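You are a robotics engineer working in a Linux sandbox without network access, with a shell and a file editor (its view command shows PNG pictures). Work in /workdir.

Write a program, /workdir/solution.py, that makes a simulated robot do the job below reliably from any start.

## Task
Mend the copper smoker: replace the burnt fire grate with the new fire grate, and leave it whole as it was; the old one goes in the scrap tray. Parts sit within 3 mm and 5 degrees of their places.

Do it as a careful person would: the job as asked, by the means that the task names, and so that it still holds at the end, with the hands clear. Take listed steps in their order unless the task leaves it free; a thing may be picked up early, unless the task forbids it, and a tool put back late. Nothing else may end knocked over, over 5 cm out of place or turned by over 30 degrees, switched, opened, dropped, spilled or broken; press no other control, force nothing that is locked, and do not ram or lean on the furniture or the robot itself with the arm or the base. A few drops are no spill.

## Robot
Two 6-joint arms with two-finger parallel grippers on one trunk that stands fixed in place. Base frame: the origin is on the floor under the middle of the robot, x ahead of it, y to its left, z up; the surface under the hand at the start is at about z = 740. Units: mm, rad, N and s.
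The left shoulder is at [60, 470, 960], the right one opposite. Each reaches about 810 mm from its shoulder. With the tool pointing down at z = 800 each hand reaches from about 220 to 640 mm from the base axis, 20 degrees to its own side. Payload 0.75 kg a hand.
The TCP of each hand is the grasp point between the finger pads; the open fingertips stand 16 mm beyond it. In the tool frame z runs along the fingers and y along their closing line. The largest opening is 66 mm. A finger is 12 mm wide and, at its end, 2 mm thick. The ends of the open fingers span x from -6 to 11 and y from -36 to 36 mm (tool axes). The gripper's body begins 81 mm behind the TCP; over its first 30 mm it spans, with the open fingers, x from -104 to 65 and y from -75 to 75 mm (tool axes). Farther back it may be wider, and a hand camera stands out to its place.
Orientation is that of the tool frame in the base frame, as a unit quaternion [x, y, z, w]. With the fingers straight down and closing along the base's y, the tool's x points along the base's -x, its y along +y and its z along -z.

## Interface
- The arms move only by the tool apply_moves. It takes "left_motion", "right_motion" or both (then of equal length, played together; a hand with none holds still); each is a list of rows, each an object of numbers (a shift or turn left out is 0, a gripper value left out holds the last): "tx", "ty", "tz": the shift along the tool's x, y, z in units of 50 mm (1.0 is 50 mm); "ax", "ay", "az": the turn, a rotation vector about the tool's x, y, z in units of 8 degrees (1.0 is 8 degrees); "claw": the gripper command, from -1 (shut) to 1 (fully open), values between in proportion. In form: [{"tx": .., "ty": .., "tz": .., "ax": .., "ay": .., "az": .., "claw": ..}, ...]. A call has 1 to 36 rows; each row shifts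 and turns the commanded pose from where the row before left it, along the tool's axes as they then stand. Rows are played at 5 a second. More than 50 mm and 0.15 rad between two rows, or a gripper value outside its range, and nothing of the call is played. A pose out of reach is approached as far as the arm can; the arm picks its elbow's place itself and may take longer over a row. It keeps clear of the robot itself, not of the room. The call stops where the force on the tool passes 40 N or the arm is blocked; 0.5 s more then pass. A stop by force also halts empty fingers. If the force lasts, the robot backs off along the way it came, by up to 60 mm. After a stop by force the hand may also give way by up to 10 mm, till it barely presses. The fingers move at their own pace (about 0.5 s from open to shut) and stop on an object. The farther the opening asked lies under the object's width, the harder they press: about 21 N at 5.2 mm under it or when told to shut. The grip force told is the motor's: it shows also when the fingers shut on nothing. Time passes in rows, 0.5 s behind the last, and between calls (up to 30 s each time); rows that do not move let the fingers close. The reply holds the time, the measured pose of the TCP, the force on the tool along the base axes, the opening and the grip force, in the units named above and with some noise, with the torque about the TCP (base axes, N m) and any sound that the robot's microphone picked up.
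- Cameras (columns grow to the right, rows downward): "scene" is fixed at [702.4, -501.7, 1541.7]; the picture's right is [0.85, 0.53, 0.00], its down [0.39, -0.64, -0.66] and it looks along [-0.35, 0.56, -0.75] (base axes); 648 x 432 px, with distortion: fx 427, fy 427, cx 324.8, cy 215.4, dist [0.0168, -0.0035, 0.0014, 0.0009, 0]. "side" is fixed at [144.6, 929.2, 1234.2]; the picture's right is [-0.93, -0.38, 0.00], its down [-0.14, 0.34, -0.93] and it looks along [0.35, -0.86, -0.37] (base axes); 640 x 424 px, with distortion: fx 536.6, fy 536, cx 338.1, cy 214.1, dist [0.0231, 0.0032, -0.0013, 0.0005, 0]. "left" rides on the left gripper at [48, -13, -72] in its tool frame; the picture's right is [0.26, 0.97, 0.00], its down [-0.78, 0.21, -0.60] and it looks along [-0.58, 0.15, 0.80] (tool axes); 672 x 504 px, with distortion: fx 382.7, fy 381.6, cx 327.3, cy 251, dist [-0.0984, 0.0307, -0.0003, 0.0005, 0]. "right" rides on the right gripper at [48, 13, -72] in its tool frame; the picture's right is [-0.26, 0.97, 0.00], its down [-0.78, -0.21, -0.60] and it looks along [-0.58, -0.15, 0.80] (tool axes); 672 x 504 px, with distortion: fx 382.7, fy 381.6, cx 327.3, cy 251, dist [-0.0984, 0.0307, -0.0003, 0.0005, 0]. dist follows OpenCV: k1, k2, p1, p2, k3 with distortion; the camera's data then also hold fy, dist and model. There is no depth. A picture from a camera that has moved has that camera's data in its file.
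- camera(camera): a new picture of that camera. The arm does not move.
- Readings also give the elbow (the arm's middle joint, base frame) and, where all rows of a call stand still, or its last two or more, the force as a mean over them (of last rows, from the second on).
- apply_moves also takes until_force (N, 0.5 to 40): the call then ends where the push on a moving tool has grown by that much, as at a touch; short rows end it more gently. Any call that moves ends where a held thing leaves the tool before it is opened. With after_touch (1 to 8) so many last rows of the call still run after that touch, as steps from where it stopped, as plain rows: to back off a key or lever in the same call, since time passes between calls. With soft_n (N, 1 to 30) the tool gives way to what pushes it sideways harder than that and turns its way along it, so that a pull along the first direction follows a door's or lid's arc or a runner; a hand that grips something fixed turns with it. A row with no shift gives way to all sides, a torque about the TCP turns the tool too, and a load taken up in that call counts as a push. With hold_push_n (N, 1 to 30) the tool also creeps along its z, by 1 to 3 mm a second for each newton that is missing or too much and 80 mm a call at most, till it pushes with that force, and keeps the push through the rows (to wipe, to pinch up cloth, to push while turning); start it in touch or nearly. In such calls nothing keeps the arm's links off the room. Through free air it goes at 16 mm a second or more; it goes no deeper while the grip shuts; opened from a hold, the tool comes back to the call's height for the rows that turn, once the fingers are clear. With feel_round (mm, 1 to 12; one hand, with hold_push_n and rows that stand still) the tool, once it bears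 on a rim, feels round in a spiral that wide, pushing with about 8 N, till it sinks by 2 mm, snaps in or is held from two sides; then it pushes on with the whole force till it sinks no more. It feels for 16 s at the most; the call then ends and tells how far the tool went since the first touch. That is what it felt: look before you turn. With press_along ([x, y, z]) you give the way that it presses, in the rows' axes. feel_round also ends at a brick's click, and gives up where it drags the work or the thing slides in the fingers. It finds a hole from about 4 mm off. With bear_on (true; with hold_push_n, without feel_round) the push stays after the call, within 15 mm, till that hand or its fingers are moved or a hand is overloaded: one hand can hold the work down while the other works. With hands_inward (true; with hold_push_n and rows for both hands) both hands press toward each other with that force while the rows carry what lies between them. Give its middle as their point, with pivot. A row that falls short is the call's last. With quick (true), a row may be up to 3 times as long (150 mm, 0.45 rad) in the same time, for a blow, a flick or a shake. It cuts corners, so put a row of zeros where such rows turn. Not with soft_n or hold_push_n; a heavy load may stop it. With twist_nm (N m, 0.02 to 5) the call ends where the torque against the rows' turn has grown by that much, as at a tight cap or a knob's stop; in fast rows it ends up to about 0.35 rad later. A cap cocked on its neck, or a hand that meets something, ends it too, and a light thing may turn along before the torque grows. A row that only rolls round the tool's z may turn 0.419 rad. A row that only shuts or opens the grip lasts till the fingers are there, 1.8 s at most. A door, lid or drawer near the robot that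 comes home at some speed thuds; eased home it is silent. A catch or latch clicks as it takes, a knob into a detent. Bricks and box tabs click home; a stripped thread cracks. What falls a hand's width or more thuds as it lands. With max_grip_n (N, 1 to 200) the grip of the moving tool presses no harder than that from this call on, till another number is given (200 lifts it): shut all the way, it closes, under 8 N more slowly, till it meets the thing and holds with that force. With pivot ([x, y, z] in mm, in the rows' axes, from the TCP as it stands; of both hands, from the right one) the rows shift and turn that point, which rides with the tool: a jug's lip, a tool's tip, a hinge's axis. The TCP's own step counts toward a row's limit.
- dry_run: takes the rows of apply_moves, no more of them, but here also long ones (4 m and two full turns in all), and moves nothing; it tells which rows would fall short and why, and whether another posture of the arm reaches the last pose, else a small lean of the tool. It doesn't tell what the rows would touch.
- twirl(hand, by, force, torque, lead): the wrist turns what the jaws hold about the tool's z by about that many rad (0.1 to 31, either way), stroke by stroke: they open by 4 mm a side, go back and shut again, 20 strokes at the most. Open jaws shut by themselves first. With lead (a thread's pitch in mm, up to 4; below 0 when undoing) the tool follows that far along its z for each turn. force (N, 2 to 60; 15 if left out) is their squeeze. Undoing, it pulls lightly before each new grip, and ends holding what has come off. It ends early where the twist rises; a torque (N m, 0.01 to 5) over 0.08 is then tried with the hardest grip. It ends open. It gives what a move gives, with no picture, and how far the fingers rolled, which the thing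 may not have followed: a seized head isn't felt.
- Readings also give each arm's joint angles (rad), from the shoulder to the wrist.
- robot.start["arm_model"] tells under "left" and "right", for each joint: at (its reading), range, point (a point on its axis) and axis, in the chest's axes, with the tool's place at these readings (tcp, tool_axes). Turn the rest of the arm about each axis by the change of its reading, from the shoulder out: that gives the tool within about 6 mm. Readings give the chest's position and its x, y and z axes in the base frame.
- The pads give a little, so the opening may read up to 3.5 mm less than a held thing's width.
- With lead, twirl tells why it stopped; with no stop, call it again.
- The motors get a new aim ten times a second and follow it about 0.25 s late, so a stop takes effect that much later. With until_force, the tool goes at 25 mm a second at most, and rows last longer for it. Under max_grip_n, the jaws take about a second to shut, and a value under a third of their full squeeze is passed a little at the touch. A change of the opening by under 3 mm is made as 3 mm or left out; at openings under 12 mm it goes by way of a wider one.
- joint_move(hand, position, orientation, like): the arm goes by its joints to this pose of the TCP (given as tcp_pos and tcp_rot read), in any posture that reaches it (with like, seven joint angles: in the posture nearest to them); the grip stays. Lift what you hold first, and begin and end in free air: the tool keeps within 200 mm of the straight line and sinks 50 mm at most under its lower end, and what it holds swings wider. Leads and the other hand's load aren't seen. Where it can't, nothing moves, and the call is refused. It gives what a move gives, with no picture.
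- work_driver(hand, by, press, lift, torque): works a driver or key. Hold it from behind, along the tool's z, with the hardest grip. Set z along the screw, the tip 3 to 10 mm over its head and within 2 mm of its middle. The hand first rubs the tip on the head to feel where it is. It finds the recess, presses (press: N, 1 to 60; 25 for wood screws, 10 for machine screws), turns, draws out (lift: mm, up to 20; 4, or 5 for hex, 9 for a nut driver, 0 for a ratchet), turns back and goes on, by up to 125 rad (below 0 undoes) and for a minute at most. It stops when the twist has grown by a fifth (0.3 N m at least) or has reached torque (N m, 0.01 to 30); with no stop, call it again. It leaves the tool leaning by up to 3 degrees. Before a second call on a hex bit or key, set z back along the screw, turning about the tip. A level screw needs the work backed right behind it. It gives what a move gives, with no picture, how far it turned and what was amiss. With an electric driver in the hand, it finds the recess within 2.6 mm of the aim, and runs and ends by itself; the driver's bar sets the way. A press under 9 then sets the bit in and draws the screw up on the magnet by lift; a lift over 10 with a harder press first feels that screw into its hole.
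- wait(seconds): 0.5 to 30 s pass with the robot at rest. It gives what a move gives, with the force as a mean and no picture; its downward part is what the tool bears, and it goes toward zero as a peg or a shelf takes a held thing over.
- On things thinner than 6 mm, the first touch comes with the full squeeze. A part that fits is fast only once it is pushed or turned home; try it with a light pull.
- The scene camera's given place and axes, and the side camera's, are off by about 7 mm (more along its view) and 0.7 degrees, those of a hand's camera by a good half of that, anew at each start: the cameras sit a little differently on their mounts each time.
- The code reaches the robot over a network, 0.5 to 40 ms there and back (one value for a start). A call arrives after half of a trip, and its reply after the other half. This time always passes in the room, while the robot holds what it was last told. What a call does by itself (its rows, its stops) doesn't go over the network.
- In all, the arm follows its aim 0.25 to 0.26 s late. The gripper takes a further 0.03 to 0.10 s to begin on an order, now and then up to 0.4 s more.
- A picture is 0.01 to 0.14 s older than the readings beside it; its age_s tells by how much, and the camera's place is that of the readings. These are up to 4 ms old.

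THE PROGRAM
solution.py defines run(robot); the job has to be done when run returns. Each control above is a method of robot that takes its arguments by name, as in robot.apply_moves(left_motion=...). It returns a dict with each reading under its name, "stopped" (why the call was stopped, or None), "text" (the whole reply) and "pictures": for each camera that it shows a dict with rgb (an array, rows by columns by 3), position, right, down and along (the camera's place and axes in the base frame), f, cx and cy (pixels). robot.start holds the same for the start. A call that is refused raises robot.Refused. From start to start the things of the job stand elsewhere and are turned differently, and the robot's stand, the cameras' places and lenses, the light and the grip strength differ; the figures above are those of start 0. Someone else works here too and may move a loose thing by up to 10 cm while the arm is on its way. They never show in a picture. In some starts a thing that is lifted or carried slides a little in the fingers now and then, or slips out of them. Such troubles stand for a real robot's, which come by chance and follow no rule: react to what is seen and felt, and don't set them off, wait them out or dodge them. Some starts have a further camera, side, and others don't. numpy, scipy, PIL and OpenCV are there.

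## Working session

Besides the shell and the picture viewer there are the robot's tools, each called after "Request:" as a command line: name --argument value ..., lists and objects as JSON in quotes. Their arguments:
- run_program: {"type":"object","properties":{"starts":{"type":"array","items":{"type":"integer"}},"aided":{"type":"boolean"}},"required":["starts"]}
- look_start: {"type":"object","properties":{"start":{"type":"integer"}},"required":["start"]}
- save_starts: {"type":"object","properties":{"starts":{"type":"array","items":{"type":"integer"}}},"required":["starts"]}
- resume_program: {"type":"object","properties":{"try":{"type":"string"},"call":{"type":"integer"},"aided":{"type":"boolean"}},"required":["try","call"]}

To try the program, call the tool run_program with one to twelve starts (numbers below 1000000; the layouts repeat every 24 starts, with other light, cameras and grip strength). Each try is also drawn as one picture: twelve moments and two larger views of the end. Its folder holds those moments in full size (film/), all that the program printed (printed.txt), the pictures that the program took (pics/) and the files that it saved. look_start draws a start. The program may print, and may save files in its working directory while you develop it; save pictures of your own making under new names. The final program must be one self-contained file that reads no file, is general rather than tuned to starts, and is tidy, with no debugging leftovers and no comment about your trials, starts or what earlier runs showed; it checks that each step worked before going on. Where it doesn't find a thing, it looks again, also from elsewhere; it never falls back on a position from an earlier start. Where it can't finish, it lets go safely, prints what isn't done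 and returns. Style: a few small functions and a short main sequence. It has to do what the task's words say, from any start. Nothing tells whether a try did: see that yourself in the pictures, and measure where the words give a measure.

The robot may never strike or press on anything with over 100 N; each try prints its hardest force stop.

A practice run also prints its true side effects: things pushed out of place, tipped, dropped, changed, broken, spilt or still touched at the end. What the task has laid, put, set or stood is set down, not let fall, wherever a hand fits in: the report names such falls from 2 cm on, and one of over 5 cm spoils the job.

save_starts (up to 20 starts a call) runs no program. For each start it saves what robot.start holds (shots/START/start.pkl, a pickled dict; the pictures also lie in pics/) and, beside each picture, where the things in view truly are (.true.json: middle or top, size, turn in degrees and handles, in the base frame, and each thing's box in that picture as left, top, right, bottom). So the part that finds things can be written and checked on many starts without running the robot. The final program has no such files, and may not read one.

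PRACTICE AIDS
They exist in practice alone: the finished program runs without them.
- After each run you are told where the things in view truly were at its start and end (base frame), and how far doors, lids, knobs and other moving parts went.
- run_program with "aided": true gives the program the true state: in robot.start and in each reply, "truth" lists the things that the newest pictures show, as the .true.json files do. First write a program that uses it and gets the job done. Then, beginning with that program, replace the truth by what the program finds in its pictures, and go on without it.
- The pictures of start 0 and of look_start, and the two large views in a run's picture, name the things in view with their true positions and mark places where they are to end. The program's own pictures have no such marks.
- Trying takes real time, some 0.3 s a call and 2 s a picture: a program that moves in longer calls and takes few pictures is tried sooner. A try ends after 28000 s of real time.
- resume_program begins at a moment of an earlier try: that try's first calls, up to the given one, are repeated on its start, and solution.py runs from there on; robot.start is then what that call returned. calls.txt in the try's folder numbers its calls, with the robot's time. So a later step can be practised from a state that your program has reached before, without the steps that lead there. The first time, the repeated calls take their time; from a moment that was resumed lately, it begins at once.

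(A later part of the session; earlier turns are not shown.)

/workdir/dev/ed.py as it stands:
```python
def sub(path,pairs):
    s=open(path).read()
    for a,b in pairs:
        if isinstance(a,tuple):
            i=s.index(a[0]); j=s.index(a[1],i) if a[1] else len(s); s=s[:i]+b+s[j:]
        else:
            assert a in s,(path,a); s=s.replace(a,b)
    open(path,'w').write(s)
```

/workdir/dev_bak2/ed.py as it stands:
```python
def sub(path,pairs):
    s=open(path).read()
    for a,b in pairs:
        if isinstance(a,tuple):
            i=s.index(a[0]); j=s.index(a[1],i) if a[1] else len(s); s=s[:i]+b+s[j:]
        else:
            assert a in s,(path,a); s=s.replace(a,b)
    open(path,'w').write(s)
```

```bash
cd /workdir && cat dev/h_job.py
```

```text
from g_plan import *
from copy import copy
from functools import partial
from dv import say  #dbg
import dv  #dbg


# ---------------------------------------------------------------- finding things again

SURE = 0.42
VIEWPOINTS = [(20, 0, 75), (120, 0, 150), (60, 90, 130), (60, -90, 130)]
SIDE_VIEWS = [(20, -115), (60, 120), (100, 105), (-30, -110), (100, -80)]


def resting(bench, thing):
    """Its pose if it stands upright on what is under it."""
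    return frame([*thing.place[:2], bench.ground(thing)[1]])


def recognise(bench, thing, view, reach=0):
    """Updates where the thing stands, along with what it stands in. Says whether the picture shows it."""
    stack = bench.stack() if thing in bench.stack() else [thing]
    lead = thing if thing in bench.layers else stack[0]
    pose, share = lead.search_near([view], resting(bench, lead), 6, bench.near(lead))
    say('rec', lead, pose, share, views=[view], others=bench.near(lead))  #dbg
    if share < SURE + 0.1 and reach:
        far = lead.search([view], resting(bench, lead), (reach, reach), bench.near(lead))
        pose, share = far if far[1] > share + 0.05 else (pose, share)
        say('WIDE', lead, *far, views=[view], others=bench.near(lead))  #dbg
    if share < SURE:
        return False
    shift = (pose[:3, 3] - lead.place) * [1, 1, 0]
    for part in stack:
        part.pose = pose if part is lead else shifted(part.pose, shift * (np.linalg.norm(shift) > 2.5))
    for part in [t for t in stack if t in (bench.body, thing) and t is not lead]:
        pose, share = part.search_near([view], resting(bench, part), 4, bench.near(part))
        say(' +', part, pose, share, views=[view], others=bench.near(part))  #dbg
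        if share > 0.25:
            part.pose = pose
    return True


def viewpoint(arm, point, back, aside, up):
    heading = arm.bearing(point)
    return frame(point + turn(UP * heading) @ [-back, aside, up], hand_axes(heading))


def check_tray(bench, arm, view):
    """Says whether the tray is where it was. In doubt it looks from farther off, and follows the tray if that has been moved."""
    votes = [redness(view, bench.old)]
    say(f'tray {tray_share(votes[0], bench.tray):.2f} of {tray_share(abs(votes[0]), bench.tray):.2f}', bench.old)  #dbg
    if tray_share(votes[0], bench.tray) > 0.5 * tray_share(np.abs(votes[0]), bench.tray) + 0.01:
        return True
    for offset in VIEWPOINTS[1:]:
        travel(bench, arm, freed(bench, arm, viewpoint(arm, bench.tray[:3, 3] + UP * 140, *offset)), rest=2)
        votes.append(redness(arm.look(), bench.old))
    tray, share = find_tray(pooled(votes))
    say(f'TRAY {tray_share(pooled(votes), bench.tray):.2f}', bench.old, tray, share, bench.tray)  #dbg
    if share < max(tray_share(pooled(votes), bench.tray) + 0.1, 0.3):
        return True
    bench.tray = tray
    return False


def locate(bench, arm, thing):
    """Looks at the thing with the empty hand, from further places if need be, till it is seen where it was expected."""
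    offsets = list(VIEWPOINTS)
    for count in range(8):
        expected = resting(bench, thing)[:3, 3]
        travel(bench, arm, freed(bench, arm, viewpoint(arm, expected + UP * thing.height, *offsets[0])), claw=1, rest=2)
        view = arm.look()
        if not recognise(bench, thing, view, 200 if count else 120):
            offsets.append(offsets.pop(0))
        elif level(thing.place, expected) < 20:
            if bench.ground(thing)[0] == "tray":
                check_tray(bench, arm, view)
            thing.site = bench.site_of(thing)
            return
    raise Trouble(f"the {thing.name} is not to be seen")


def check_hold(bench, arm):
    """Sees how the load lies in the fingers now. Returns the picture."""
    view, thing = arm.look(), arm.load
    pose, share = thing.search_in_hand(view, view.tool @ arm.hold, bench.near(thing))
    say('hold', thing, pose, share, view.tool @ arm.hold, arm, [view], bench.near(thing))  #dbg
    if share > 0.3:
        arm.hold = np.linalg.inv(view.tool) @ pose
        thing.pose = arm.pose @ arm.hold
    return view


def sight(bench, arm, view, pose):
    """How many points of the smoker's rim the loaded hand would see from this pose."""
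    view, load, body = copy(view), copy(arm.load), bench.body
    view.pose, load.pose = pose @ arm.build.mount(), pose @ arm.hold
    points = body.edges(body.pose, view.eye, [load if t is arm.load else t for t in bench.near(body)])[0]
    return sample(view.free, view.pixels(carry(body.pose, points))).sum() if len(points) else 0


def look_past_load(bench, arm, view, heading):
    """Finds the smoker with the loaded hand, from where the load hides least of it."""
    above = hand_for(arm.hold, bench.body.place, heading, TABLE + arm.load.gates[0] + MARGIN + 5)
    poses = [freed(bench, arm, shifted(above, turn(UP * heading) @ [-back, aside * arm.sign, 0])) for back, aside in SIDE_VIEWS]
    for pose in sorted(poses, key=lambda pose: -sight(bench, arm, view, pose))[:4]:
        travel(bench, arm, pose, step=18, rest=2)
        if recognise(bench, bench.body, check_hold(bench, arm), 120):
            return
    raise Trouble("the smoker is not to be seen")


# ---------------------------------------------------------------- taking and putting

def heading_for(bench, arm, thing, place, hold, lift=LOW):
    heading = bench.heading(arm, thing, place, hold, lift)
    if heading is None:
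        raise Trouble(f"the {arm.side} hand cannot hold the {thing.name} at {place.round()}")
    return heading


def draw_out(bench, arm, start):
    """Goes straight up from this pose till the fingers and their load are clear."""
    up = HOVER
    if arm.load:
        foot = (start @ arm.hold)[:3, 3]
        up = TABLE - foot[2] + (arm.load.gates[0] + MARGIN if level(foot, bench.body.place) < 60 else LOW)
    for height, step in ((min(up, 16), 3), (up, 7)):
        if start[2, 3] + height > arm.pose[2, 3] + 6:
            arm.go(shifted(start, UP * height), step=step, free=False)


def unlatch(arm, start):
    """Eases the top off its catch, gently at first, since the smoker is light. Says whether it came off."""
    pulls = [partial(arm.bear, start, force) for force in [0.5, 1, 1.5, 2, 2.5, 3, -1] * 2]
    tugs = [partial(arm.go, shifted(start, UP * up), step=100, free=False, quick=True) for up in (20, 30, 30, 45)]
    back = partial(arm.go, shifted(start, -UP), step=4, free=False)
    for attempt in pulls + [move for tug in tugs for move in (tug, back)]:
        if "pop" not in arm.heard:
            attempt()
            say(f'pull', arm.load, arm.pose, arm.width, start, arm)  #dbg
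    return "pop" in arm.heard


def take(bench, arm, thing, lean):
    """Grips the thing and lifts it clear. Returns the picture of it in the hand."""
    planned, hold = thing.place, grasp(arm, thing, lean)
    locate(bench, arm, thing)
    if level(thing.place, planned) > 20:
        raise Trouble(f"the {thing.name} has been moved")
    heading = heading_for(bench, arm, thing, thing.place, hold)
    travel(bench, arm, shifted(hand_for(hold, thing.place, heading), UP * HOVER), step=15, rest=2)
    if not recognise(bench, thing, arm.look()):
        raise Trouble(f"the {thing.name} is no longer under the hand")
    pose = hand_for(hold, thing.place, heading)
    arm.grip(thing.grip.opening)
    arm.go(shifted(pose, UP * 20), pose, step=6)
    arm.settle(pose, PAD)
    arm.hold = np.linalg.inv(arm.pose) @ frame(thing.place, thing.pose[:3, :3] @ turn(UP * heading))
    thing.site, arm.heard = None, ""
    arm.grip(0, max_grip_n=thing.grip.squeeze)
    say('grip', thing, arm.pose @ arm.hold, arm.width, thing.pose, arm)  #dbg
    if not 0.3 * thing.grip.width < arm.width < thing.grip.width + 3 or arm.width < thing.grip.width - 3:
        raise Trouble(f"the fingers missed the {thing.name}")
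    arm.load, start = thing, arm.pose
    if thing is bench.layers[-1] and bench.latched:
        if not unlatch(arm, start):
            let_go(arm)
            raise Trouble(f"the {thing.name} does not come off")
        bench.latched = False
    draw_out(bench, arm, start)
    return check_hold(bench, arm)


def lower(arm, place, heading, height, slack=4, free=False):
    """Lets the load down to this height; a long way begins with a short trial. Says whether it sank freely."""
    now = arm.load.place[2]
    for stop, step in [(now - 10, 2.5), (height, 7)] if now - height > 25 else [(height, 2.5)]:
        arm.go(hand_for(arm.hold, place, heading, stop), step=step, free=free)
        say('low', arm.load, arm.load.pose, arm.width, frame([*place[:2], stop]), arm)  #dbg
        if arm.load.place[2] > stop + slack:
            return False
    return True


def press_home(arm, place, heading):
    """Pushes the load straight down, harder and harder, till it snaps in. Says whether it did."""
    for force in np.arange(1, 24, 1.5):
        if "snap" in arm.heard or "click" in arm.heard:
            return True
        if arm.force[2] > 32:
            break
        arm.bear(hand_for(arm.hold, place, heading, arm.load.place[2]), -force)
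        say(f'press{force}', arm.load, arm.load.pose, arm.width, frame(place), arm)  #dbg
    return False


def let_go(arm):
    thing, arm.load = arm.load, None
    arm.go(arm.pose, free=False)
    arm.grip(thing.grip.opening)
    arm.go(shifted(arm.pose, UP * HOVER), step=7, free=False)


def set_down(bench, arm, place):
    thing = arm.load
    heading = heading_for(bench, arm, thing, place, arm.hold)
    above = hand_for(arm.hold, place, heading, place[2] + LOW)
    travel(bench, arm, above, step=18, rest=2)
    if bench.ground(thing)[0] == "tray":
        if not check_tray(bench, arm, arm.look()):
            raise Trouble("the tray has been moved")
        travel(bench, arm, above, step=18, rest=2)
    for _ in range(3):
        check_hold(bench, arm)
        if lower(arm, place, heading, place[2] + 8, free=True) and lower(arm, place, heading, place[2]):
            return let_go(arm)
        arm.go(shifted(arm.pose, UP * 12), step=4, free=False)
    raise Trouble(f"the {thing.name} does not come down")


def line_up(bench, arm, heading, height):
    """Centres the load over the smoker at this height, by a picture that shows both."""
    if arm.load.place[2] < height - 2:
        arm.go(shifted(arm.pose, UP * (height + 2 - arm.load.place[2])), step=3, free=False)
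    recognise(bench, bench.body, check_hold(bench, arm) if height > TABLE + min(arm.load.gates) else arm.look())
    above = hand_for(arm.hold, bench.body.place, heading, height - 2)
    arm.go(above, step=2, free=False)
    arm.settle(above, arm.hold[:3, 3])


def sink(bench, arm, heading, above, below, aside):
    """Lowers the load from one height to the other, again and again till it ends centred. Says whether it got down."""
    for _ in range(3):
        line_up(bench, arm, heading, above)
        down = lower(arm, bench.body.place, heading, below, 3.2)
        if down and level(arm.load.place, bench.body.place) < aside:
            break
    return down


def thread(bench, arm, heading):
    """Lowers the load into the smoker, aimed anew above each narrow place. Says whether it went home."""
    thing, arm.heard = arm.load, ""
    stages = [(gate + 7, gate - 5, 2.5) for gate in TABLE + np.array(thing.gates)]
    if thing is not bench.layers[-1]:
        stages.append((TABLE + thing.seat + 7, TABLE + thing.seat + 1, 1.3))
    for above, below, aside in stages:
        if not (lower(arm, bench.body.place, heading, min(above, arm.load.place[2]), free=True) and sink(bench, arm, heading, above, below, aside)):
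            return False
    return thing is not bench.layers[-1] or press_home(arm, bench.body.place, heading)


def insert(bench, arm, view):
    thing, body = arm.load, bench.body
    for _ in range(4):
        heading = heading_for(bench, arm, thing, body.place + UP * thing.seat, arm.hold)
        look_past_load(bench, arm, view, heading)
        travel(bench, arm, hand_for(arm.hold, body.place, heading, TABLE + thing.gates[0] + MARGIN), step=12, rest=2)
        view = check_hold(bench, arm)
        if thread(bench, arm, heading):
            let_go(arm)
            thing.tries += 1
            bench.latched = thing is bench.layers[-1] and "pop" not in arm.heard
            return
        draw_out(bench, arm, arm.pose)
    raise Trouble(f"the {thing.name} does not go in")


def rest(bench, arm):
    home = arm.around(300, 12, 1090)
    if level(arm.pose[:3, 3], home[:3, 3]) > 20:
        travel(bench, arm, home)


def carry_on(bench, thing, target):
    """Carries the thing to its target, or to a spot on the way there, and checks how it stands."""
    arm, lean, place = bench.plan(thing, target)
    say(f'PLAN {arm.side} {np.degrees(lean):.0f} {place.round()}', thing)  #dbg
    for other in bench.arms:
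        if other is not arm:
            rest(bench, other)
    bench.busy = arm
    view = take(bench, arm, thing, lean)
    if bench.in_smoker(place):
        insert(bench, arm, view)
    else:
        set_down(bench, arm, place)
    locate(bench, arm, thing)
    say(f'TRUTH {thing.site}', thing, arm=arm)  #dbg


def recover(bench):
    """After a mishap: frees the hand, sets down what it holds and finds what has gone astray."""
    arm = bench.busy
    if not arm.load:
        arm.grip(min(arm.width + 12, 66))
    if arm.load or room_for(bench, arm, arm.pose) < 5:
        draw_out(bench, arm, arm.pose)
    arm.anchor()
    if arm.load:
        check_hold(bench, arm)
        spots = bench.spots(arm.load, [arm])
        set_down(bench, arm, next((p for p in spots if bench.heading(arm, arm.load, p, arm.hold) is not None), spots[0]))
    for thing in bench.things:
        if thing.site is None:
            thing.pose = resting(bench, thing)
            locate(bench, arm, thing)
            say(f'FOUND {thing.site}', thing, arm=arm)  #dbg


def mend(bench):
    """Does step after step till the smoker is whole again or too much has gone wrong."""
    mishaps, shaken = 0, False
    for _ in range(60):
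        try:
            if shaken:
                recover(bench)
            shaken, step = False, bench.next_step()
            if step is None:
                return
            dv.step(bench)  #dbg
            carry_on(bench, *step)
        except (Trouble, bench.arms[0].robot.Refused) as trouble:
            print(f"Mishap: {trouble}")
            say(f'MISHAP {trouble}', bench.body)  #dbg
            mishaps, shaken = mishaps + 1, True
            if 'not to be seen' in str(trouble): return  #dbg
            if mishaps > 14:
                return
```

```bash
cd /workdir && cat /tmp/e.py
```

```text
from ed import sub
sub('/workdir/dev/d_arm.py',[
('''                lost, self.load = self.load, None
                self.aim = self.q
''','''                lost, self.load, self.aim = self.load, None, self.q
                lost.site = "lost"
'''),
('''    def grip(self, width, **options):
        self.play([self.aim], claw=np.clip(width / 33 - 1, -1, 1), rest=3, **options)
''','''    def grip(self, width, **options):
        self.play([self.aim], claw=np.clip(width / 33 - 1, -1, 1), rest=3, **options)

    def backed(self, distance):
        """Its pose if it goes back along the fingers."""
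        return self.pose @ frame(-UP * distance)
'''.split('\n    def backed')[0]),
])
sub('/workdir/dev/e_part.py',[
('self.pose, self.site, self.tries = None, None, 0','self.pose, self.site, self.perch, self.tries = None, None, 0, 0'),
])
sub('/workdir/dev/g_plan.py',[
('''        return [t for t in self.things if self.in_smoker(t.place) and t not in [arm.load for arm in self.arms]]''',
'''        return [t for t in self.things if self.in_smoker(t.place) and t.site != "lost" and t not in [arm.load for arm in self.arms]]'''),
('''            return "smoker", TABLE + thing.seat
        return ("tray", TABLE + 4) if (np.abs(carry(np.linalg.inv(self.tray), thing.place)[:2]) < [75, 45]).all() else ("table", TABLE)
''','''            return "smoker", TABLE + (thing.perch or thing.seat)
        return ("tray", TABLE + 4) if self.in_tray(thing.place) else ("table", TABLE)
'''),
('''        if site == "smoker" and thing is self.layers[-1] and not self.latched:
''','''        if thing.perch or site == "smoker" and thing is self.layers[-1] and not self.latched:
'''),
('''    def heading(self, arm''','''    def in_tray(self, place):
        return (np.abs(carry(np.linalg.inv(self.tray), place)[:2]) < [75, 45]).all()

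    def heading(self, arm'''),
('''        turns = list(np.radians([0, 12, -12, 25, -25, 50, -50]))
''','''        turns = list(np.radians(TURNS if arm.load else TURNS[:7]))
'''),
('LOW, HIGH = 45, 165\n','LOW, HIGH = 45, 165\nTURNS = [0, 12, -12, 25, -25, 50, -50, 75, -75, 100, -100, 125, -125, 150, -150]\n'),
('''        wanted = [self.new, *self.layers] if''','''        for thing in self.things:
            if thing.site == "lying":
                return thing, "table"
        wanted = [self.new, *self.layers] if'''),
('''        top, anywhere = self.layers[-1], frame([460, 50, TABLE])
''','''        top, anywhere = self.layers[-1], frame(MIDDLE)
'''),
('MARGIN = 15\n','MIDDLE = np.array([460, 50, TABLE])\nMARGIN = 15\n'),
])
sub('/workdir/dev/h_job.py',[
('SURE = 0.42\n','SURE, CERTAIN = 0.42, 0.55\n'),
('lead = thing if thing in bench.layers else stack[0]','lead = thing if thing in bench.layers or thing.perch else stack[0]'),
('''    for count in range(8):
        expected''','''    for count in range(6):
        expected'''),
('''    raise Trouble(f"the {thing.name} is not to be seen")


def check_hold(bench, arm):
    """Sees how the load lies in the fingers now. Returns the picture."""
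    view, thing = arm.look(), arm.load
    pose, share = thing.search_in_hand(view, view.tool @ arm.hold, bench.near(thing))
''','''    thing.site = "lost"
    raise Trouble(f"the {thing.name} is not where it was")


def hunt(bench, thing, views):
    """Finds a thing that has gone astray: in or on the smoker, standing on the table, or fallen over."""
    last, others = np.r_[thing.place[:2], TABLE], [t for t in bench.things if t is not thing and t.site != "lost"]
    thing.pose, thing.site, thing.perch = bench.body.pose, "lost", 0
    finds = [thing.search(views, shifted(thing.pose, UP * height), (20, 20), others) for height in (thing.seat, *thing.gates)]
    thing.pose = frame(0)
    for (place, reach), fallen in product(((last, (200, 200)), (MIDDLE, (280, 680))), range(1 + bool(thing.tilts))):
        if best(finds)[1] < CERTAIN:
            finds.append(thing.search_fallen(views, place, reach, others) if fallen else thing.search(views, frame(place), reach, others))
    pose, share = best(finds)
    for f in finds: say('hunt', thing, *f)  #dbg
    thing.pose = pose if share > SURE else frame(last)
    if share > SURE and pose[2, 2] > 0.5:
        thing.site, thing.perch = None, (pose[2, 3] - TABLE) * (pose[2, 3] > TABLE + thing.seat + 6 and bench.in_smoker(thing.place))
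    elif share > SURE:
        if thing.even and level(thing.reversed[:3, 3], last) < level(thing.place, last):
            thing.pose = thing.reversed
        thing.site = "tray" if thing is bench.old and bench.in_tray(thing.middle) else "lying"


def take_stock(bench):
    """Looks over the whole table again and finds whatever is not where it was."""
    views, rise = [], RISES[bench.searches % len(RISES)]
    bench.searches += 1
    for arm in bench.arms:
        call_on(bench, arm)
        rest(bench, arm)
        for place in SURVEY:
            arm.go(shifted(arm.around(*place), UP * rise), step=30, claw=1, rest=2)
            views.append(arm.look())
    dv.dump(views, f'stock{bench.searches}.pkl')  #dbg
    bench.bellows, bench.bare = find_bellows(views, bench.body.place), np.maximum(bench.bare, bare_table(views))
    for thing in bench.things:
        if thing.site in ("table", "lying") and thing.fit(views, thing.pose, [3, 3, 3, 0.01, 0.01], bench.near(thing))[1] < SURE:
            thing.site = "lost"
    for thing in bench.things:
        if thing.site == "lost":
            hunt(bench, thing, views)
            say(f'FOUND {thing.site}', thing, arm=arm)  #dbg


def check_hold(bench, arm, **options):
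    """Sees how the load lies in the fingers now. Returns the picture."""
    view, thing = arm.look(), arm.load
    pose, share = thing.search_in_hand(view, view.tool @ arm.hold, bench.near(thing), **options)
'''),
('''def take(bench, arm, thing, lean):''','''def close_on(arm, thing, pose):
    """Goes down along the fingers to this pose and grips the thing."""
    arm.grip(thing.grip.opening)
    arm.go(pose, step=6)
    arm.settle(pose, PAD)
    thing.site, thing.perch, arm.heard = "lost", 0, ""
    arm.grip(0, max_grip_n=thing.grip.squeeze)
    if abs(arm.width - thing.grip.width) > 3 or arm.width < 0.3 * thing.grip.width:
        raise Trouble(f"the fingers missed the {thing.name}")
    arm.load, thing.site = thing, None


def take(bench, arm, thing, lean):'''.replace('XX','')),
])
```

```bash
cd /workdir && cat dev/g_plan.py
```

```text
from itertools import compress, product, takewhile
from f_table import *


# ---------------------------------------------------------------- planning

MARGIN = 15
HOVER = 34
BELLOWS = grid([72, 103], [-28, 0, 28], [134])
STAND = (130, 0, -120)
LOW, HIGH = 45, 165
LEANS = np.radians([0, 6, 12, 18, 24, 30, 36, -12, 42, 48, -24, 54, 60, -36])

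# Ways to carry a thing, the easiest first: how high the arm must be able to lift it where it takes it
# and where it puts it, how many of the leans it may use at the smoker and elsewhere, and in how many moves.
Ease = namedtuple("Ease", "lifts smoker_leans leans moves")
EASES = [Ease((HIGH, HIGH), 4, 4, 2), Ease((LOW, HIGH), 4, 14, 2), Ease((LOW, LOW), 4, 14, 3), Ease((LOW, LOW), 8, 14, 3)]


def hand_hull(arm, opening=66):
    """Points on the gripper's body, its camera and the roots of its fingers, in the tool's axes."""
    fingers = np.array([(15, 15, -14), (-10, 3, -10), (-18, 5, -34), (25, 45, -52), (-26, 45, -52)]) + [0, opening / 2, 0]
    camera = [54, -13 * arm.sign, -80] + 24 * unit(grid([0, 1], [-1, 0, 1], [0, 1]))
    return np.vstack([grid(np.linspace(-104, 65, 6), np.linspace(-75, 75, 6), [-81]), camera, fingers, fingers * [1, -1, 1]])


def grasp(arm, thing, lean):
    """The thing's pose in the tool's axes when it is gripped with this lean."""
    tool = frame(UP * thing.grip.height, hand_axes(0, lean)) @ frame(-PAD - [0, thing.grip.aside * arm.sign, 0])
    return np.linalg.inv(tool)


def hand_for(hold, place, heading, height=None):
    """The tool's pose that has a thing, held so, upright at this place or at this height over it."""
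    return frame([*place[:2], place[2] if height is None else height], turn(UP * heading)) @ np.linalg.inv(hold)


class Bench:
    """What is known of the table and of what stands on it."""

    def __init__(self, arms, views, landmarks):
        self.arms, self.things = arms, make_things()
        self.body, self.old, self.new, *self.layers = self.things
        self.bare, (self.tray, red) = bare_table(views), find_tray(pooled([redness(view) for view in views]))
        top, anywhere = self.layers[-1], frame([460, 50, TABLE])
        self.new.pose, new_share = self.new.search(views[::2], anywhere, (260, 400))
        top.pose, top_share = top.search(views[::2], shifted(anywhere, UP * top.seat), (260, 400))
        for thing in (self.body, self.old, *self.layers):
            thing.pose, thing.site = frame([*top.place[:2], TABLE + thing.seat]), "smoker"
        self.new.site, self.latched, self.busy = "table", True, arms[0]
        marks = landmarks[landmarks[:, 2] > TABLE + 15]
        marks = marks[(np.linalg.norm(marks[:, None] - marks, axis=2) < 30).sum(1) > 3]
        self.marks = marks[(level(marks, top.place) > 135) & (level(marks, self.new.place) > 55) & (level(marks, self.tray[:3, 3]) > 125)]
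        self.bellows = find_bellows(views, self.body.place)
        self.complete = min(new_share, top_share, red) > 0.5

    def near(self, thing):
        """The other things that may hide it."""
        return [t for t in self.things if t is not thing and level(t.place, thing.place) < 280]

    def stack(self):
        return [t for t in self.things if self.in_smoker(t.place) and t not in [arm.load for arm in self.arms]]

    def ground(self, thing):
        """What the thing is in or over, and the height at which it rests there."""
        if self.in_smoker(thing.place):
            return "smoker", TABLE + thing.seat
        return ("tray", TABLE + 4) if (np.abs(carry(np.linalg.inv(self.tray), thing.place)[:2]) < [75, 45]).all() else ("table", TABLE)

    def site_of(self, thing):
        """Says where a thing stands properly: in the smoker, in the tray or on the table; else it is askew."""
        site, floor = self.ground(thing)
        centred = site != "smoker" or level(thing.place, self.body.place) < 1.9 + 0.4 * max(thing.tries, 1)
        if site == "smoker" and thing is self.layers[-1] and not self.latched:
            return "askew"
        return site if centred and abs(thing.place[2] - floor) < 5.5 and thing.pose[2, 2] > np.cos(0.06) else "askew"

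    def next_step(self):
        """The thing to be moved next and its target; None when the job is done."""
        wanted = [self.new, *self.layers] if self.old.site == "tray" else []
        good = list(takewhile(lambda thing: thing.site == "smoker", wanted))
        if wanted and good == wanted:
            return None
        due = wanted[len(good)] if wanted else self.old
        wrong = [thing for thing in self.stack()[1:] if thing not in good]
        if wrong and wrong != [due]:
            return wrong[-1], "table"
        return due, "smoker" if wanted else "tray"

    def posts(self, but=None):
        """All obstacles as upright cylinders (x, y, radius, top), except a carried thing."""
        shift = self.body.place - self.bellows[:3, 3]
        posts = [(*p[:2], 23 + min(0.7 * np.linalg.norm(shift), 50), p[2]) for p in carry(self.bellows, BELLOWS) + shift]
        posts += [(*p[:2], 48, p[2]) for p in carry(self.tray, grid([-63, 0, 63], [-32, 32], [31]))]
        for thing in self.things:
            if thing is not but:
                slack = 0 if thing.pose[2, 2] > 0.99 else thing.radius
                posts += [(*p[:2], r, p[2] + slack) for r, p in zip(thing.outline[:, 0], carry(thing.pose, thing.outline[:, 1:] * UP))]
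        return np.vstack([posts, np.c_[self.marks[:, :2], np.full(len(self.marks), 12), self.marks[:, 2] + 15]])

    def in_smoker(self, place):
        return level(place, self.body.place) < 30

    def heading(self, arm, thing, place, hold, lift=LOW):
        """A heading with which the arm can grip the thing at this place and lift its foot that high; None if there is none.

        On the smoker, the top is held along the bellows if it can be, so that a pull does not tip the smoker."""
        posts = self.posts(thing)
        posts = posts[level(posts, place) > 30]
        lift = thing.gates[0] + MARGIN if self.in_smoker(place) else lift
        turns = list(np.radians([0, 12, -12, 25, -25, 50, -50]))
        if thing is self.layers[-1] and self.in_smoker(place):
            turns.insert(0, (heading_of(self.bellows) - arm.bearing(place)) % np.pi - np.pi / 2)
        for heading in arm.bearing(place) + np.array(turns):
            pose = hand_for(hold, place, heading)
            if clearance(arm, carry(pose, hand_hull(arm)), posts) > 10 and all(
                    arm.reaches(shifted(pose, UP * up)) for up in (-10, TABLE + lift - place[2])):
                return heading
        return None

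    def lean(self, arm, thing, places, ease):
        """The least lean that serves the arm where it takes the thing and where it puts it; None if there is none."""
        for lean in LEANS[:ease.smoker_leans if any(map(self.in_smoker, places)) else ease.leans]:
            if all(self.heading(arm, thing, place, grasp(arm, thing, lean), lift) is not None for place, lift in zip(places, ease.lifts)):
                return lean
        return None

    def spots(self, thing, arms):
        """Bare places where the thing can stand, the handiest for these arms first."""
        cells, posts = CELLS[::4, ::4].reshape(-1, 2), self.posts(thing)
        room = np.minimum(self.bare[::4, ::4].ravel(), (level(cells[:, None], posts) - posts[:, 2]).min(1)) - thing.radius
        elbow_room = np.minimum(room, level(cells, self.body.place) - 105 - thing.radius)
        away = np.array([level(cells, arm.chain.shoulder) for arm in arms])
        cost = 0.3 * level(cells, thing.place) + 1.6 * np.maximum(away, 440).max(0) - np.interp(elbow_room, [-50, 55, 110], [0, 315, 400])
        fit = (room > 15) & (away.min(0) > 250) & (away.max(0) < 720)
        return peaks(np.insert(cells[fit], 2, TABLE, axis=1), -cost[fit], 20, 40)

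    def goals(self, thing, target):
        if target == "smoker":
            return [self.body.place + UP * thing.seat]
        return [carry(self.tray, [along, 0, 0]) for along in (0, -25, 25)] if target == "tray" else []

    def first_move(self, thing, source, goals, ease, moves):
        """The arm, lean and place for the first of so many moves to a goal, or to any spot if there is no goal; else None."""
        arms = sorted(self.arms, key=lambda arm: level(arm.chain.shoulder, source))
        for arm in [arm for arm in arms if self.lean(arm, thing, [source], ease) is not None]:
            if moves == 1:
                places = goals or self.spots(thing, [arm])
            elif moves == 2:
                places = self.spots(thing, [arm, min(arms, key=lambda other: level(other.chain.shoulder, goals[0]))])
            else:
                places = self.spots(thing, [arm])[:3]
            for place in places:
                lean = self.lean(arm, thing, [source, place], ease)
                if lean is not None and (moves == 1 or self.first_move(thing, place, goals, ease, moves - 1)):
                    return arm, lean, place
        return None

    def plan(self, thing, target):
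        """Which arm carries the thing next, with what lean, and where to: the target, or a spot on the way."""
        goals = self.goals(thing, target)
        for ease in EASES:
            if goals and all(self.lean(arm, thing, [goal], ease) is None for arm, goal in product(self.arms, goals)):
                continue
            for moves in range(ease.moves if goals else 1):
                move = self.first_move(thing, thing.place, goals, ease, moves + 1)
                if move:
                    return move
        raise Trouble(f"no arm can carry the {thing.name} to the {target}")


def pinches(bench, arm, thing):
    """Ways to take a lying thing by its head, each as its merit, the hand's pose and the hold, without regard to reach."""
    hull, tips = hand_hull(arm, thing.grip.opening), grid([-1, 9], np.array([-0.5, 0.5]) * (thing.grip.opening + 5), [16])
    posts, tilt = bench.posts(thing), np.degrees(np.arccos(thing.pose[2, 2]))
    for end, way, slant, spin in product(range(1 + thing.even), (-1, 1), range(0, 65, 8), range(-36, 37, 9)):
        if thing.grip.aside and tilt - slant > 50:
            continue
        hold = grasp(arm, thing, way * np.radians(tilt - slant))
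        lying = (thing.reversed if end else thing.pose) @ frame(0, turn(UP * np.radians(spin + 90 - 90 * way)))
        hand = lying @ np.linalg.inv(hold)
        shallow = max(TABLE + 1.5 - carry(hand, tips)[:, 2].min(), 0) / -hand[2, 2]
        hand = shifted(hand, -hand[:3, 2] * shallow)
        body, whole = (np.vstack([carry(hand, points - UP * back) for back in (0, HOVER / 2, HOVER)]) for points in (hull, np.vstack([hull, tips])))
        room = min(clearance(arm, whole, posts), body[:, 2].min() - TABLE, thing.distance(carry(np.linalg.inv(thing.pose), body)).min() + 2)
        if room > 2 and shallow < 5.5:
            yield 3 * min(room, 12) - abs(slant - 32) / 2 - abs(spin) / 2 - 2 * shallow - 5 * way - 100 * end, hand, np.linalg.inv(hand) @ lying


def raising(bench, thing):
    """The arm, the hand's pose and the hold with which a lying thing is best lifted by its head."""
    ways = [(merit, arm, hand, hold) for arm in bench.arms for merit, hand, hold in pinches(bench, arm, thing)]
    for _, arm, hand, hold in sorted(ways, key=lambda way: -way[0]):
        if all(arm.reaches(shifted(hand, shift)) for shift in (0, -HOVER * hand[:3, 2], UP * (thing.height + 20))):
            return arm, hand, hold
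    raise Trouble(f"no hand can get at the fallen {thing.name}")


def clearance(arm, points, posts):
    """How far these points keep from the posts and from the robot's own stand."""
    stand = (points - arm.chain.shoulder - STAND)[:, ::2].max(1)
    return min(np.maximum(level(points[:, None], posts) - posts[:, 2], points[:, 2:] - posts[:, 3]).min(), stand.min())


def room_at(bench, arm, poses):
    """The least clearance of the hand and its load at these poses."""
    if arm.load:
        angle = np.arange(12) * np.pi / 6
        ends = carry(arm.hold, np.c_[np.cos(angle), np.sin(angle), 0 * angle] * arm.load.radius)
    else:
        ends = grid([4], [-36, -12, 12, 36], [16])
    points, posts = np.vstack([hand_hull(arm), ends]), bench.posts(arm.load)
    return min(min(clearance(arm, p, posts), p[:, 2].min() - TABLE) for p in (carry(pose, points) for pose in poses))


def room_for(bench, arm, a, b=None):
    """The same at one pose, or on the straight line to another."""
    return room_at(bench, arm, [a] if b is None else [between(a, b, s) for s in np.linspace(0, 1, int(np.linalg.norm(gap(a, b)[:3]) / 15) + 3)])


def drawn_in(arm, pose):
    """The pose, drawn toward the shoulder as far as is needed to reach it."""
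    inward = unit((arm.chain.shoulder - pose[:3, 3]) * [1, 1, 0])
    return next((p for p in (shifted(pose, inward * d) for d in (*range(0, 300, 15), -30, -60)) if arm.reaches(p)), None)


def freed(bench, arm, pose):
    """The nearest pose, higher or closer, that is in reach and clear of everything."""
    for up in range(0, 300, 15):
        near = drawn_in(arm, shifted(pose, UP * up))
        if near is not None and room_for(bench, arm, near) > MARGIN:
            return near
    raise Trouble(f"the {arm.side} hand has no room near {pose[:3, 3].round()}")


def direct_ways(bench, arm, goal, first, last):
    """Poses that lead straight to the goal, or up, over and down to it, the lowest way first."""
    start = arm.pose
    if level(start[:3, 3], goal[:3, 3]) < 130 and room_for(bench, arm, start, goal) > max(min(first, last), 3):
        yield [goal]
    for height in np.arange(max(start[2, 3], goal[2, 3]), 1160, 15):
        up, over = (drawn_in(arm, shifted(pose, UP * (height - pose[2, 3]))) for pose in (start, goal))
        if up is not None and over is not None and all(room_for(bench, arm, a, b) > need for a, b, need in
                                                       ((up, over, MARGIN), (start, up, first), (over, goal, last))):
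            yield [up, over, goal]


def detour(bench, arm, goal, need):
    """Joint angles along some free way to the goal, found by growing random ways from both ends; None if there is none."""
    def sweep(a, b):
        return [a + (b - a) * share for share in eased(np.abs(b - a)[:3].sum() / 0.04, np.abs(b - a).sum() / 0.1)]

    def free(a, b):
        return room_at(bench, arm, [arm.build.tool(q) for q in sweep(a, b)]) > need

    def shortest(stops):
        last = next(k for k in range(len(stops) - 1, 0, -1) if k == 1 or free(stops[0], stops[k]))
        return sweep(stops[0], stops[last]) + (shortest(stops[last:]) if stops[last + 1:] else [])

    if not arm.reaches(goal):
        return None
    trees, random = [[[arm.q]], [[arm.posture(goal)]]], np.random.default_rng(0)
    for count in range(600):
        stray = random.normal([0, 0, 0.7, 0, 0, 0], [1, 1, 1, 0.001, 0.001, 0.002]) * (20 + count % 5 * 25)
        pose = nudged(between(arm.pose, goal, np.clip(random.uniform(-0.3, 1.3), 0, 1)), stray)
        via = arm.posture(pose)
        if via is not None and pose[0, 3] > 240 and room_for(bench, arm, pose) > MARGIN:
            ways = [min(tree, key=lambda way: np.abs(way[-1] - via).sum()) + [via] for tree in trees]
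            joined = [free(*way[-2:]) for way in ways]
            if all(joined):
                return shortest(ways[0] + ways[1][-2::-1])
            for tree, way in compress(zip(trees, ways), joined):
                tree.append(way)
    return None


def travel(bench, arm, goal, step=25, **options):
    """Goes to the goal by a way that keeps clear of everything."""
    first, last = (min(MARGIN, room_for(bench, arm, pose) - 1) for pose in (arm.pose, goal))
    lines = (arm.line(poses, step) for poses in direct_ways(bench, arm, goal, first, last))
    path = next(filter(None, lines), None) or detour(bench, arm, goal, min(first, last, 10) - 1)
    if path is None:
        raise Trouble(f"the {arm.side} arm has no way to {goal[:3, 3].round()}")
    arm.follow(path, **options)
```

```bash
cd /workdir && cat dev/e_part.py dev/i_main.py
```

```text
from collections import namedtuple
from itertools import product
from d_arm import *


# ---------------------------------------------------------------- round parts

PAD = np.array([4.0, 0.0, 8.0])
Grip = namedtuple("Grip", "height aside opening width squeeze")


class Thing:
    """Something round about its own z, which starts at its foot.

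    `outline` runs round its wall as (radius, height); `rings` are the circles that show as edges.
    With `copper`, the picture is redder outside a ring, or inside if its radius is negative.
    `seat` is its foot's height over the smoker's; on the way there it meets something at each of its `gates`.
    Fallen over, it comes to rest with one of its `tilts`, in degrees."""

    def __init__(self, name, outline, rings, seat=0, gates=(), grip=None, tilts=(), copper=False):
        self.name, self.outline, self.rings = name, np.array(outline, float), np.array(rings, float)
        self.seat, self.gates, self.grip, self.tilts, self.copper = seat, gates, grip, tilts, copper
        self.radius, self.height = self.outline.max(0)
        self.even = list(tilts) == [90]
        self.pose, self.site, self.tries = None, None, 0

    @property
    def place(self):
        return self.pose[:3, 3]

    @property
    def middle(self):
        return carry(self.pose, UP * self.height / 2)

    @property
    def reversed(self):
        """Its pose if head and foot change places."""
        return self.pose @ tipped(0, [np.pi, 0, 0], self.height / 2)

    def hides(self, points, eye):
        """Which of these points its wall hides from the eye; all in its own axes."""
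        (r0, z0), (r1, z1) = self.outline[:-1].T, self.outline[1:].T
        z1 = np.where(z1 == z0, z0 - 0.05, z1)
        slope, ray = (r1 - r0) / (z1 - z0), eye - points
        wall, rise = r0 + slope * (points[:, 2:] - z0), slope * ray[:, 2:]
        a = (ray[:, :2] ** 2).sum(1, keepdims=True) - rise ** 2
        b = (ray[:, :2] * points[:, :2]).sum(1, keepdims=True) - rise * wall
        spare = b * b - a * ((points[:, :2] ** 2).sum(1, keepdims=True) - wall ** 2)
        t = (np.array([-1, 1])[:, None, None] * np.sqrt(np.abs(spare)) - b) / (a + 1e-12)
        along = (points[:, 2:] + t * ray[:, 2:] - z0) / (z1 - z0)
        far = t * np.linalg.norm(ray, axis=1, keepdims=True) > 1.0
        return ((spare > 0) & far & (t < 1) & (along >= 0) & (along <= 1)).any((0, 2))

    def distance(self, points):
        """How far these points, in its own axes, lie outside it."""
        here, a, b = np.c_[level(points, [0, 0]), points[:, 2]][:, None], self.outline[:-1], self.outline[1:]
        along = np.clip(((here - a) * (b - a)).sum(2) / ((b - a) ** 2).sum(1), 0, 1)
        walls = (here[..., 1] > a[:, 1]) & (here[..., 1] < b[:, 1]) & (here[..., 0] < a[:, 0] + (b - a)[:, 0] * along)
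        return np.linalg.norm(a + (b - a) * along[..., None] - here, axis=2).min(1) * np.where(walls.any(1), -1, 1)

    def edges(self, pose, eye, others=(), pitch=3.0):
        """Points and tangents, in its own axes, of the rings and side lines that the eye sees when it has this pose."""
        own = carry(np.linalg.inv(pose), eye)
        points, tangents, clear = [], [], []
        for r, z in self.rings:
            if abs(own[2] - z) < 0.3 * np.hypot(*own[:2]) and r < self.rings[self.rings[:, 1] == z, 0].max():
                continue
            angle = np.linspace(0, 2 * np.pi, int((abs(r) * 3 + 50) / pitch), endpoint=False)
            out = np.c_[np.cos(angle), np.sin(angle), 0 * angle]
            points.append(out * r + UP * z), tangents.append(np.cross(UP, out)), clear.append(0 * out)
        for (r0, z0), (r1, z1) in zip(self.outline, self.outline[1:]):
            cosine = (r0 + (own[2] - z0) * (r1 - r0) / max(z1 - z0, 1e-6)) / np.hypot(*own[:2])
            if z1 - z0 > 8 and abs(cosine) < 1 and not self.copper:
                for angle in np.arctan2(own[1], own[0]) + np.arccos(cosine) * np.array([-1, 1]):
                    out = np.array([np.cos(angle), np.sin(angle), 0])
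                    line = np.linspace(out * r0 + UP * z0, out * r1 + UP * z1, int((z1 - z0) / pitch / 1.5) + 3)[1:-1]
                    points.append(line), tangents.append(0 * line + unit(out * (r1 - r0) + UP * (z1 - z0))), clear.append(0 * line + out * 0.3)
        points, tangents = np.vstack(points), np.vstack(tangents)
        hidden = self.hides(points + np.vstack(clear), own)
        for other in others:
            riding = level(other.place, self.place) < 30
            into = np.linalg.inv(shifted(other.pose, (pose[:3, 3] - self.place) * [1, 1, 0] * riding))
            hidden |= other.hides(carry(into @ pose, points), carry(into, eye))
        return points[~hidden], tangents[~hidden]

    def fit(self, views, start, spread, others=(), pivot=0):
        """The pose near `start` that matches the pictures best, and the share of its edges that they show."""
        def pose_of(state):
            return start @ tipped(state[:3], np.r_[state[3:], 0], pivot)

        state, share = fit_edges(views, lambda v, s: (*self.edges(pose_of(s), v.eye, others), pose_of), np.zeros(5), spread, (4, 3, 2), self.copper)
        return pose_of(state), share

    def likeness(self, views, pose, shifts, step, others=()):
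        """How well the pictures show it at each of these shifts from the pose, which lie `step` apart."""
        shown, seen = np.zeros(len(shifts)), np.zeros(len(shifts))
        tiles = np.unique(np.round(shifts / 70), axis=0, return_inverse=True)[1].ravel()
        probes = carry(pose, self.rings[:, 1:] * UP) + grid([-40, 0, 40], [-40, 0, 40], [0])[:, None]
        for view, tile in product(views, range(tiles.max() + 1)):
            k = tiles == tile
            middle = shifts[k].mean(0)
            if sample(view.free, view.pixels(probes + middle)).any():
                points, tangents = self.edges(shifted(pose, middle), view.eye, others, 3 + step)
                if len(points):
                    points = carry(pose, points)
                    scale = view.focal[0] / np.linalg.norm(points + middle - view.eye, axis=1).mean()
                    blur = 1.5 ** np.clip(np.round(np.log(0.45 * step * scale) / np.log(1.5)), 0, 4)
                    evidence, free = view.evidence(points + shifts[k, None], tangents @ pose[:3, :3].T, blur, self.copper)
                    shown[k] += evidence.sum(1)
                    seen[k] += free.sum(1)
        return shown / (seen + 0.25 * seen.max() + 1)

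    def search_near(self, views, pose, reach, others=()):
        """Looks for it within a few millimetres of this pose. Returns the best pose and its share."""
        near = grid(np.arange(-reach, reach + 0.1), np.arange(-reach, reach + 0.1), [0] if self.copper else [-2.5, 0, 2.5])
        starts = [np.zeros(3), *peaks(near, self.likeness(views, pose, near, 1, others), 1.5, 3)]
        spread = [2, 2, 0.2 if self.copper else 1, 0.003, 0.003]
        found = best(self.fit(views, shifted(pose, start), spread, others) for start in starts)
        ray = unit(carry(found[0], UP * self.height) - views[-1].eye)
        return best([found] + [self.fit(views, shifted(found[0], ray * d), spread, others) for d in (-2, 2) if not self.copper])

    def search(self, views, pose, reach, others=()):
        """The same, within a wide `reach` (x, y) of this pose, wherever nothing else stands."""
        shifts = grid(np.arange(-reach[0], reach[0] + 1, 4), np.arange(-reach[1], reach[1] + 1, 4), [0])
        for other in others:
            if level(other.place, self.place) > 30:
                shifts = shifts[level(shifts + pose[:3, 3], other.place) > 45]
        starts = peaks(shifts, self.likeness(views, pose, shifts, 4, others), 12, 5)
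        return best(self.search_near(views, shifted(pose, start), 6, others) for start in starts)

    def likeliest(self, views, poses, shifts, step, others=()):
        """The one of these poses, shifted by one of these shifts, that the pictures show best."""
        scores = np.array([self.likeness(views, pose, shifts, step, others) for pose in poses])
        pose, shift = np.unravel_index(scores.argmax(), scores.shape)
        return shifted(poses[pose], shifts[shift])

    def search_in_hand(self, view, pose, others=(), swings=np.arange(-0.16, 0.161, 0.02)):
        """Its pose between the fingers, where it may have slid or swung from this one, and the share of its edges shown."""
        shifts = grid(np.arange(-9, 9.1, 1.5), [0], np.arange(-12, 6.1, 1.5)) @ pose[:3, :3].T
        likeliest = self.likeliest([view], [pose @ tipped(0, [0, swing, 0], self.grip.height) for swing in swings], shifts, 1.5, others)
        stayed, slid = (self.fit([view], start, [1.5, 1, 1.5, 0.015, 0.015], others, self.grip.height) for start in (pose, likeliest))
        return slid if slid[1] > stayed[1] + 0.03 else stayed

    def lying(self, place, tilt, heading):
        """Its pose when it lies on the table with its middle over this place and its head that way."""
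        axes = turn(UP * heading) @ turn([0, tilt, 0])
        lowest = (self.outline @ [-np.sin(tilt), np.cos(tilt)]).min()
        return frame([*(place[:2] - axes[:2, 2] * self.height / 2), TABLE - lowest], axes)

    def search_lying(self, views, pose, others=()):
        """Looks for it close to this lying pose, from which it may have rolled a little."""
        for step in (3.5, 1.2):
            around = np.arange(-3, 4) * step
            turned = [pose @ tipped(0, pose[2, :3] * angle, self.height / 2) for angle in around / 50]
            pose = self.likeliest(views, turned, grid(around, around, [0]), step, others)
        return best(self.fit(views, shifted(pose, pose[:3, 1] * aside), [1, 2, 2, 0.03, 0.015], others, self.height / 2) for aside in range(-6, 7, 2))

    def search_fallen(self, views, place, reach, others=()):
        """Looks for it lying in any way within a wide `reach` (x, y) of this place."""
        shifts = grid(np.arange(-reach[0], reach[0] + 1, 8), np.arange(-reach[1], reach[1] + 1, 8), [0])
        for other in others:
            shifts = shifts[level(shifts + place, other.middle) > 45]
        poses = [self.lying(place, *np.radians(angles)) for angles in product(self.tilts, range(0, 360, 15))]
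        scores = np.array([self.likeness(views[::2], pose, shifts, 8) for pose in poses])
        starts = peaks(np.c_[shifts[:, :2], np.arange(len(shifts))], scores.max(0), 15, 8)
        return best(self.search_lying(views, shifted(poses[scores[:, k].argmax()], shifts[k]), others) for k in np.int32(starts)[:, 2])


def peaks(shifts, scores, apart, count):
    """The best few shifts that lie well apart."""
    shifts, found = shifts[np.argsort(-scores)], []
    while len(shifts) and len(found) < count:
        found.append(shifts[0])
        shifts = shifts[level(shifts, shifts[0]) > apart]
    return found


def best(fits):
    return max(fits, key=lambda fit: fit[1])


def tipped(shift, tilt, pivot):
    """A shift, and a tilt about the point of z at this height."""
    return frame(shift + UP * pivot - turn(tilt) @ UP * pivot, turn(tilt))


def make_things():
    """The smoker's body, the burnt grate, the new one, and what stands on a grate from the inside out."""
    grate = ([(39.1, 17.5), (39.1, 19.5), (2.9, 19.5), (2.9, 120), (6.8, 124), (6.8, 135.6), (3.9, 140), (0, 140)],
             [(39.1, 19.5), (6.8, 124), (6.8, 135.6), (3.9, 140)], 4, (120, 102.5), Grip(130, 0, 32, 12.5, 200), [105.5])
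    return [
        Thing("smoker's body", [(51, 0), (51, 4), (42.2, 4), (42.2, 93), (51, 93), (51, 95.7), (42.2, 95.7), (42.2, 103), (45.9, 103),
                                (45.9, 107.5), (42.2, 107.5), (42.2, 120), (40.3, 120), (40.3, 4), (0, 4)],
              [(40.3, 120), (-45.9, 107.5)], copper=True),
        Thing("burnt grate", *grate),
        Thing("new grate", *grate),
        Thing("liner", [(37.8, 0), (37.8, 108), (36.85, 112), (35.25, 112), (35.25, 0)],
              [(37.8, 0), (36.85, 112), (35.25, 112), (35.25, 0)], 24, (144, 120), Grip(106, 36.5, 20, 2, 15), [90]),
        Thing("fuel cartridge", [(27.8, 0), (27.8, 130), (9.7, 130), (9.7, 0)],
              [(27.8, 0)] + [(r, 130) for r in (27.8, 25.4, 23.7, 13.5, 11.8, 9.7)], 24, (144,), Grip(123, 0, 66, 53, 10), [90]),
        Thing("spark screen", [(31.9, 0), (31.9, 12), (6.9, 12), (6.9, 25.6), (5, 28), (0, 28)],
              [(31.9, 0), (31.9, 12), (6.9, 12), (6.9, 25.6), (5, 28)], 144, (154,), Grip(23, 0, 32, 12.5, 200)),
        Thing("funnel top", [(45.3, 0), (45.3, 50), (12.5, 89.6), (12.5, 114), (10.3, 114), (10.3, 89.6)],
              [(45.3, 0), (45.3, 50), (12.5, 89.6), (12.5, 114), (10.3, 114)], 108, (172, 120), Grip(102, 0, 46, 23.8, 200), [117, 90])]
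from h_job import *


# ---------------------------------------------------------------- the job

def look_over(robot):
    """Surveys the table, from other heights too if need be. Returns the bench, or None if something is missing."""
    arms = [Arm(robot, side) for side in ("left", "right")]
    for rise in (0, 25, -12):
        try:
            bench = Bench(arms, *survey(arms, rise))
            if bench.complete:
                return bench
        except (Trouble, robot.Refused, ValueError, IndexError) as trouble:
            print(f"Mishap in the survey: {trouble}")
            for arm in arms:
                arm.anchor()
        print('INCOMPLETE')  #dbg
    return None


def clear_hands(bench):
    """Sets down what a hand still holds and takes both hands out of the way."""
    for arm in bench.arms * 2:
        try:
            if arm.load:
                lower(arm, arm.load.place.copy(), heading_of(arm.load.pose), bench.ground(arm.load)[1])
                let_go(arm)
            rest(bench, arm)
        except (Trouble, arm.robot.Refused) as trouble:
            print(f"Mishap: {trouble}")


def report(bench):
    places = [(bench.old, "tray")] + [(thing, "smoker") for thing in (bench.new, *bench.layers)]
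    undone = [f"the {thing.name} is not in place in the {site}" for thing, site in places if thing.site != site]
    print("Not done: " + "; ".join(undone) + "." if undone else "Done: the smoker is whole, with its new grate, and the burnt one is in the tray.")


def run(robot):
    bench = look_over(robot)
    if bench is None:
        print("Not done: the smoker, the new grate and the scrap tray were not all found; nothing was moved.")
        return
    mend(bench)
    clear_hands(bench)
    report(bench)
```

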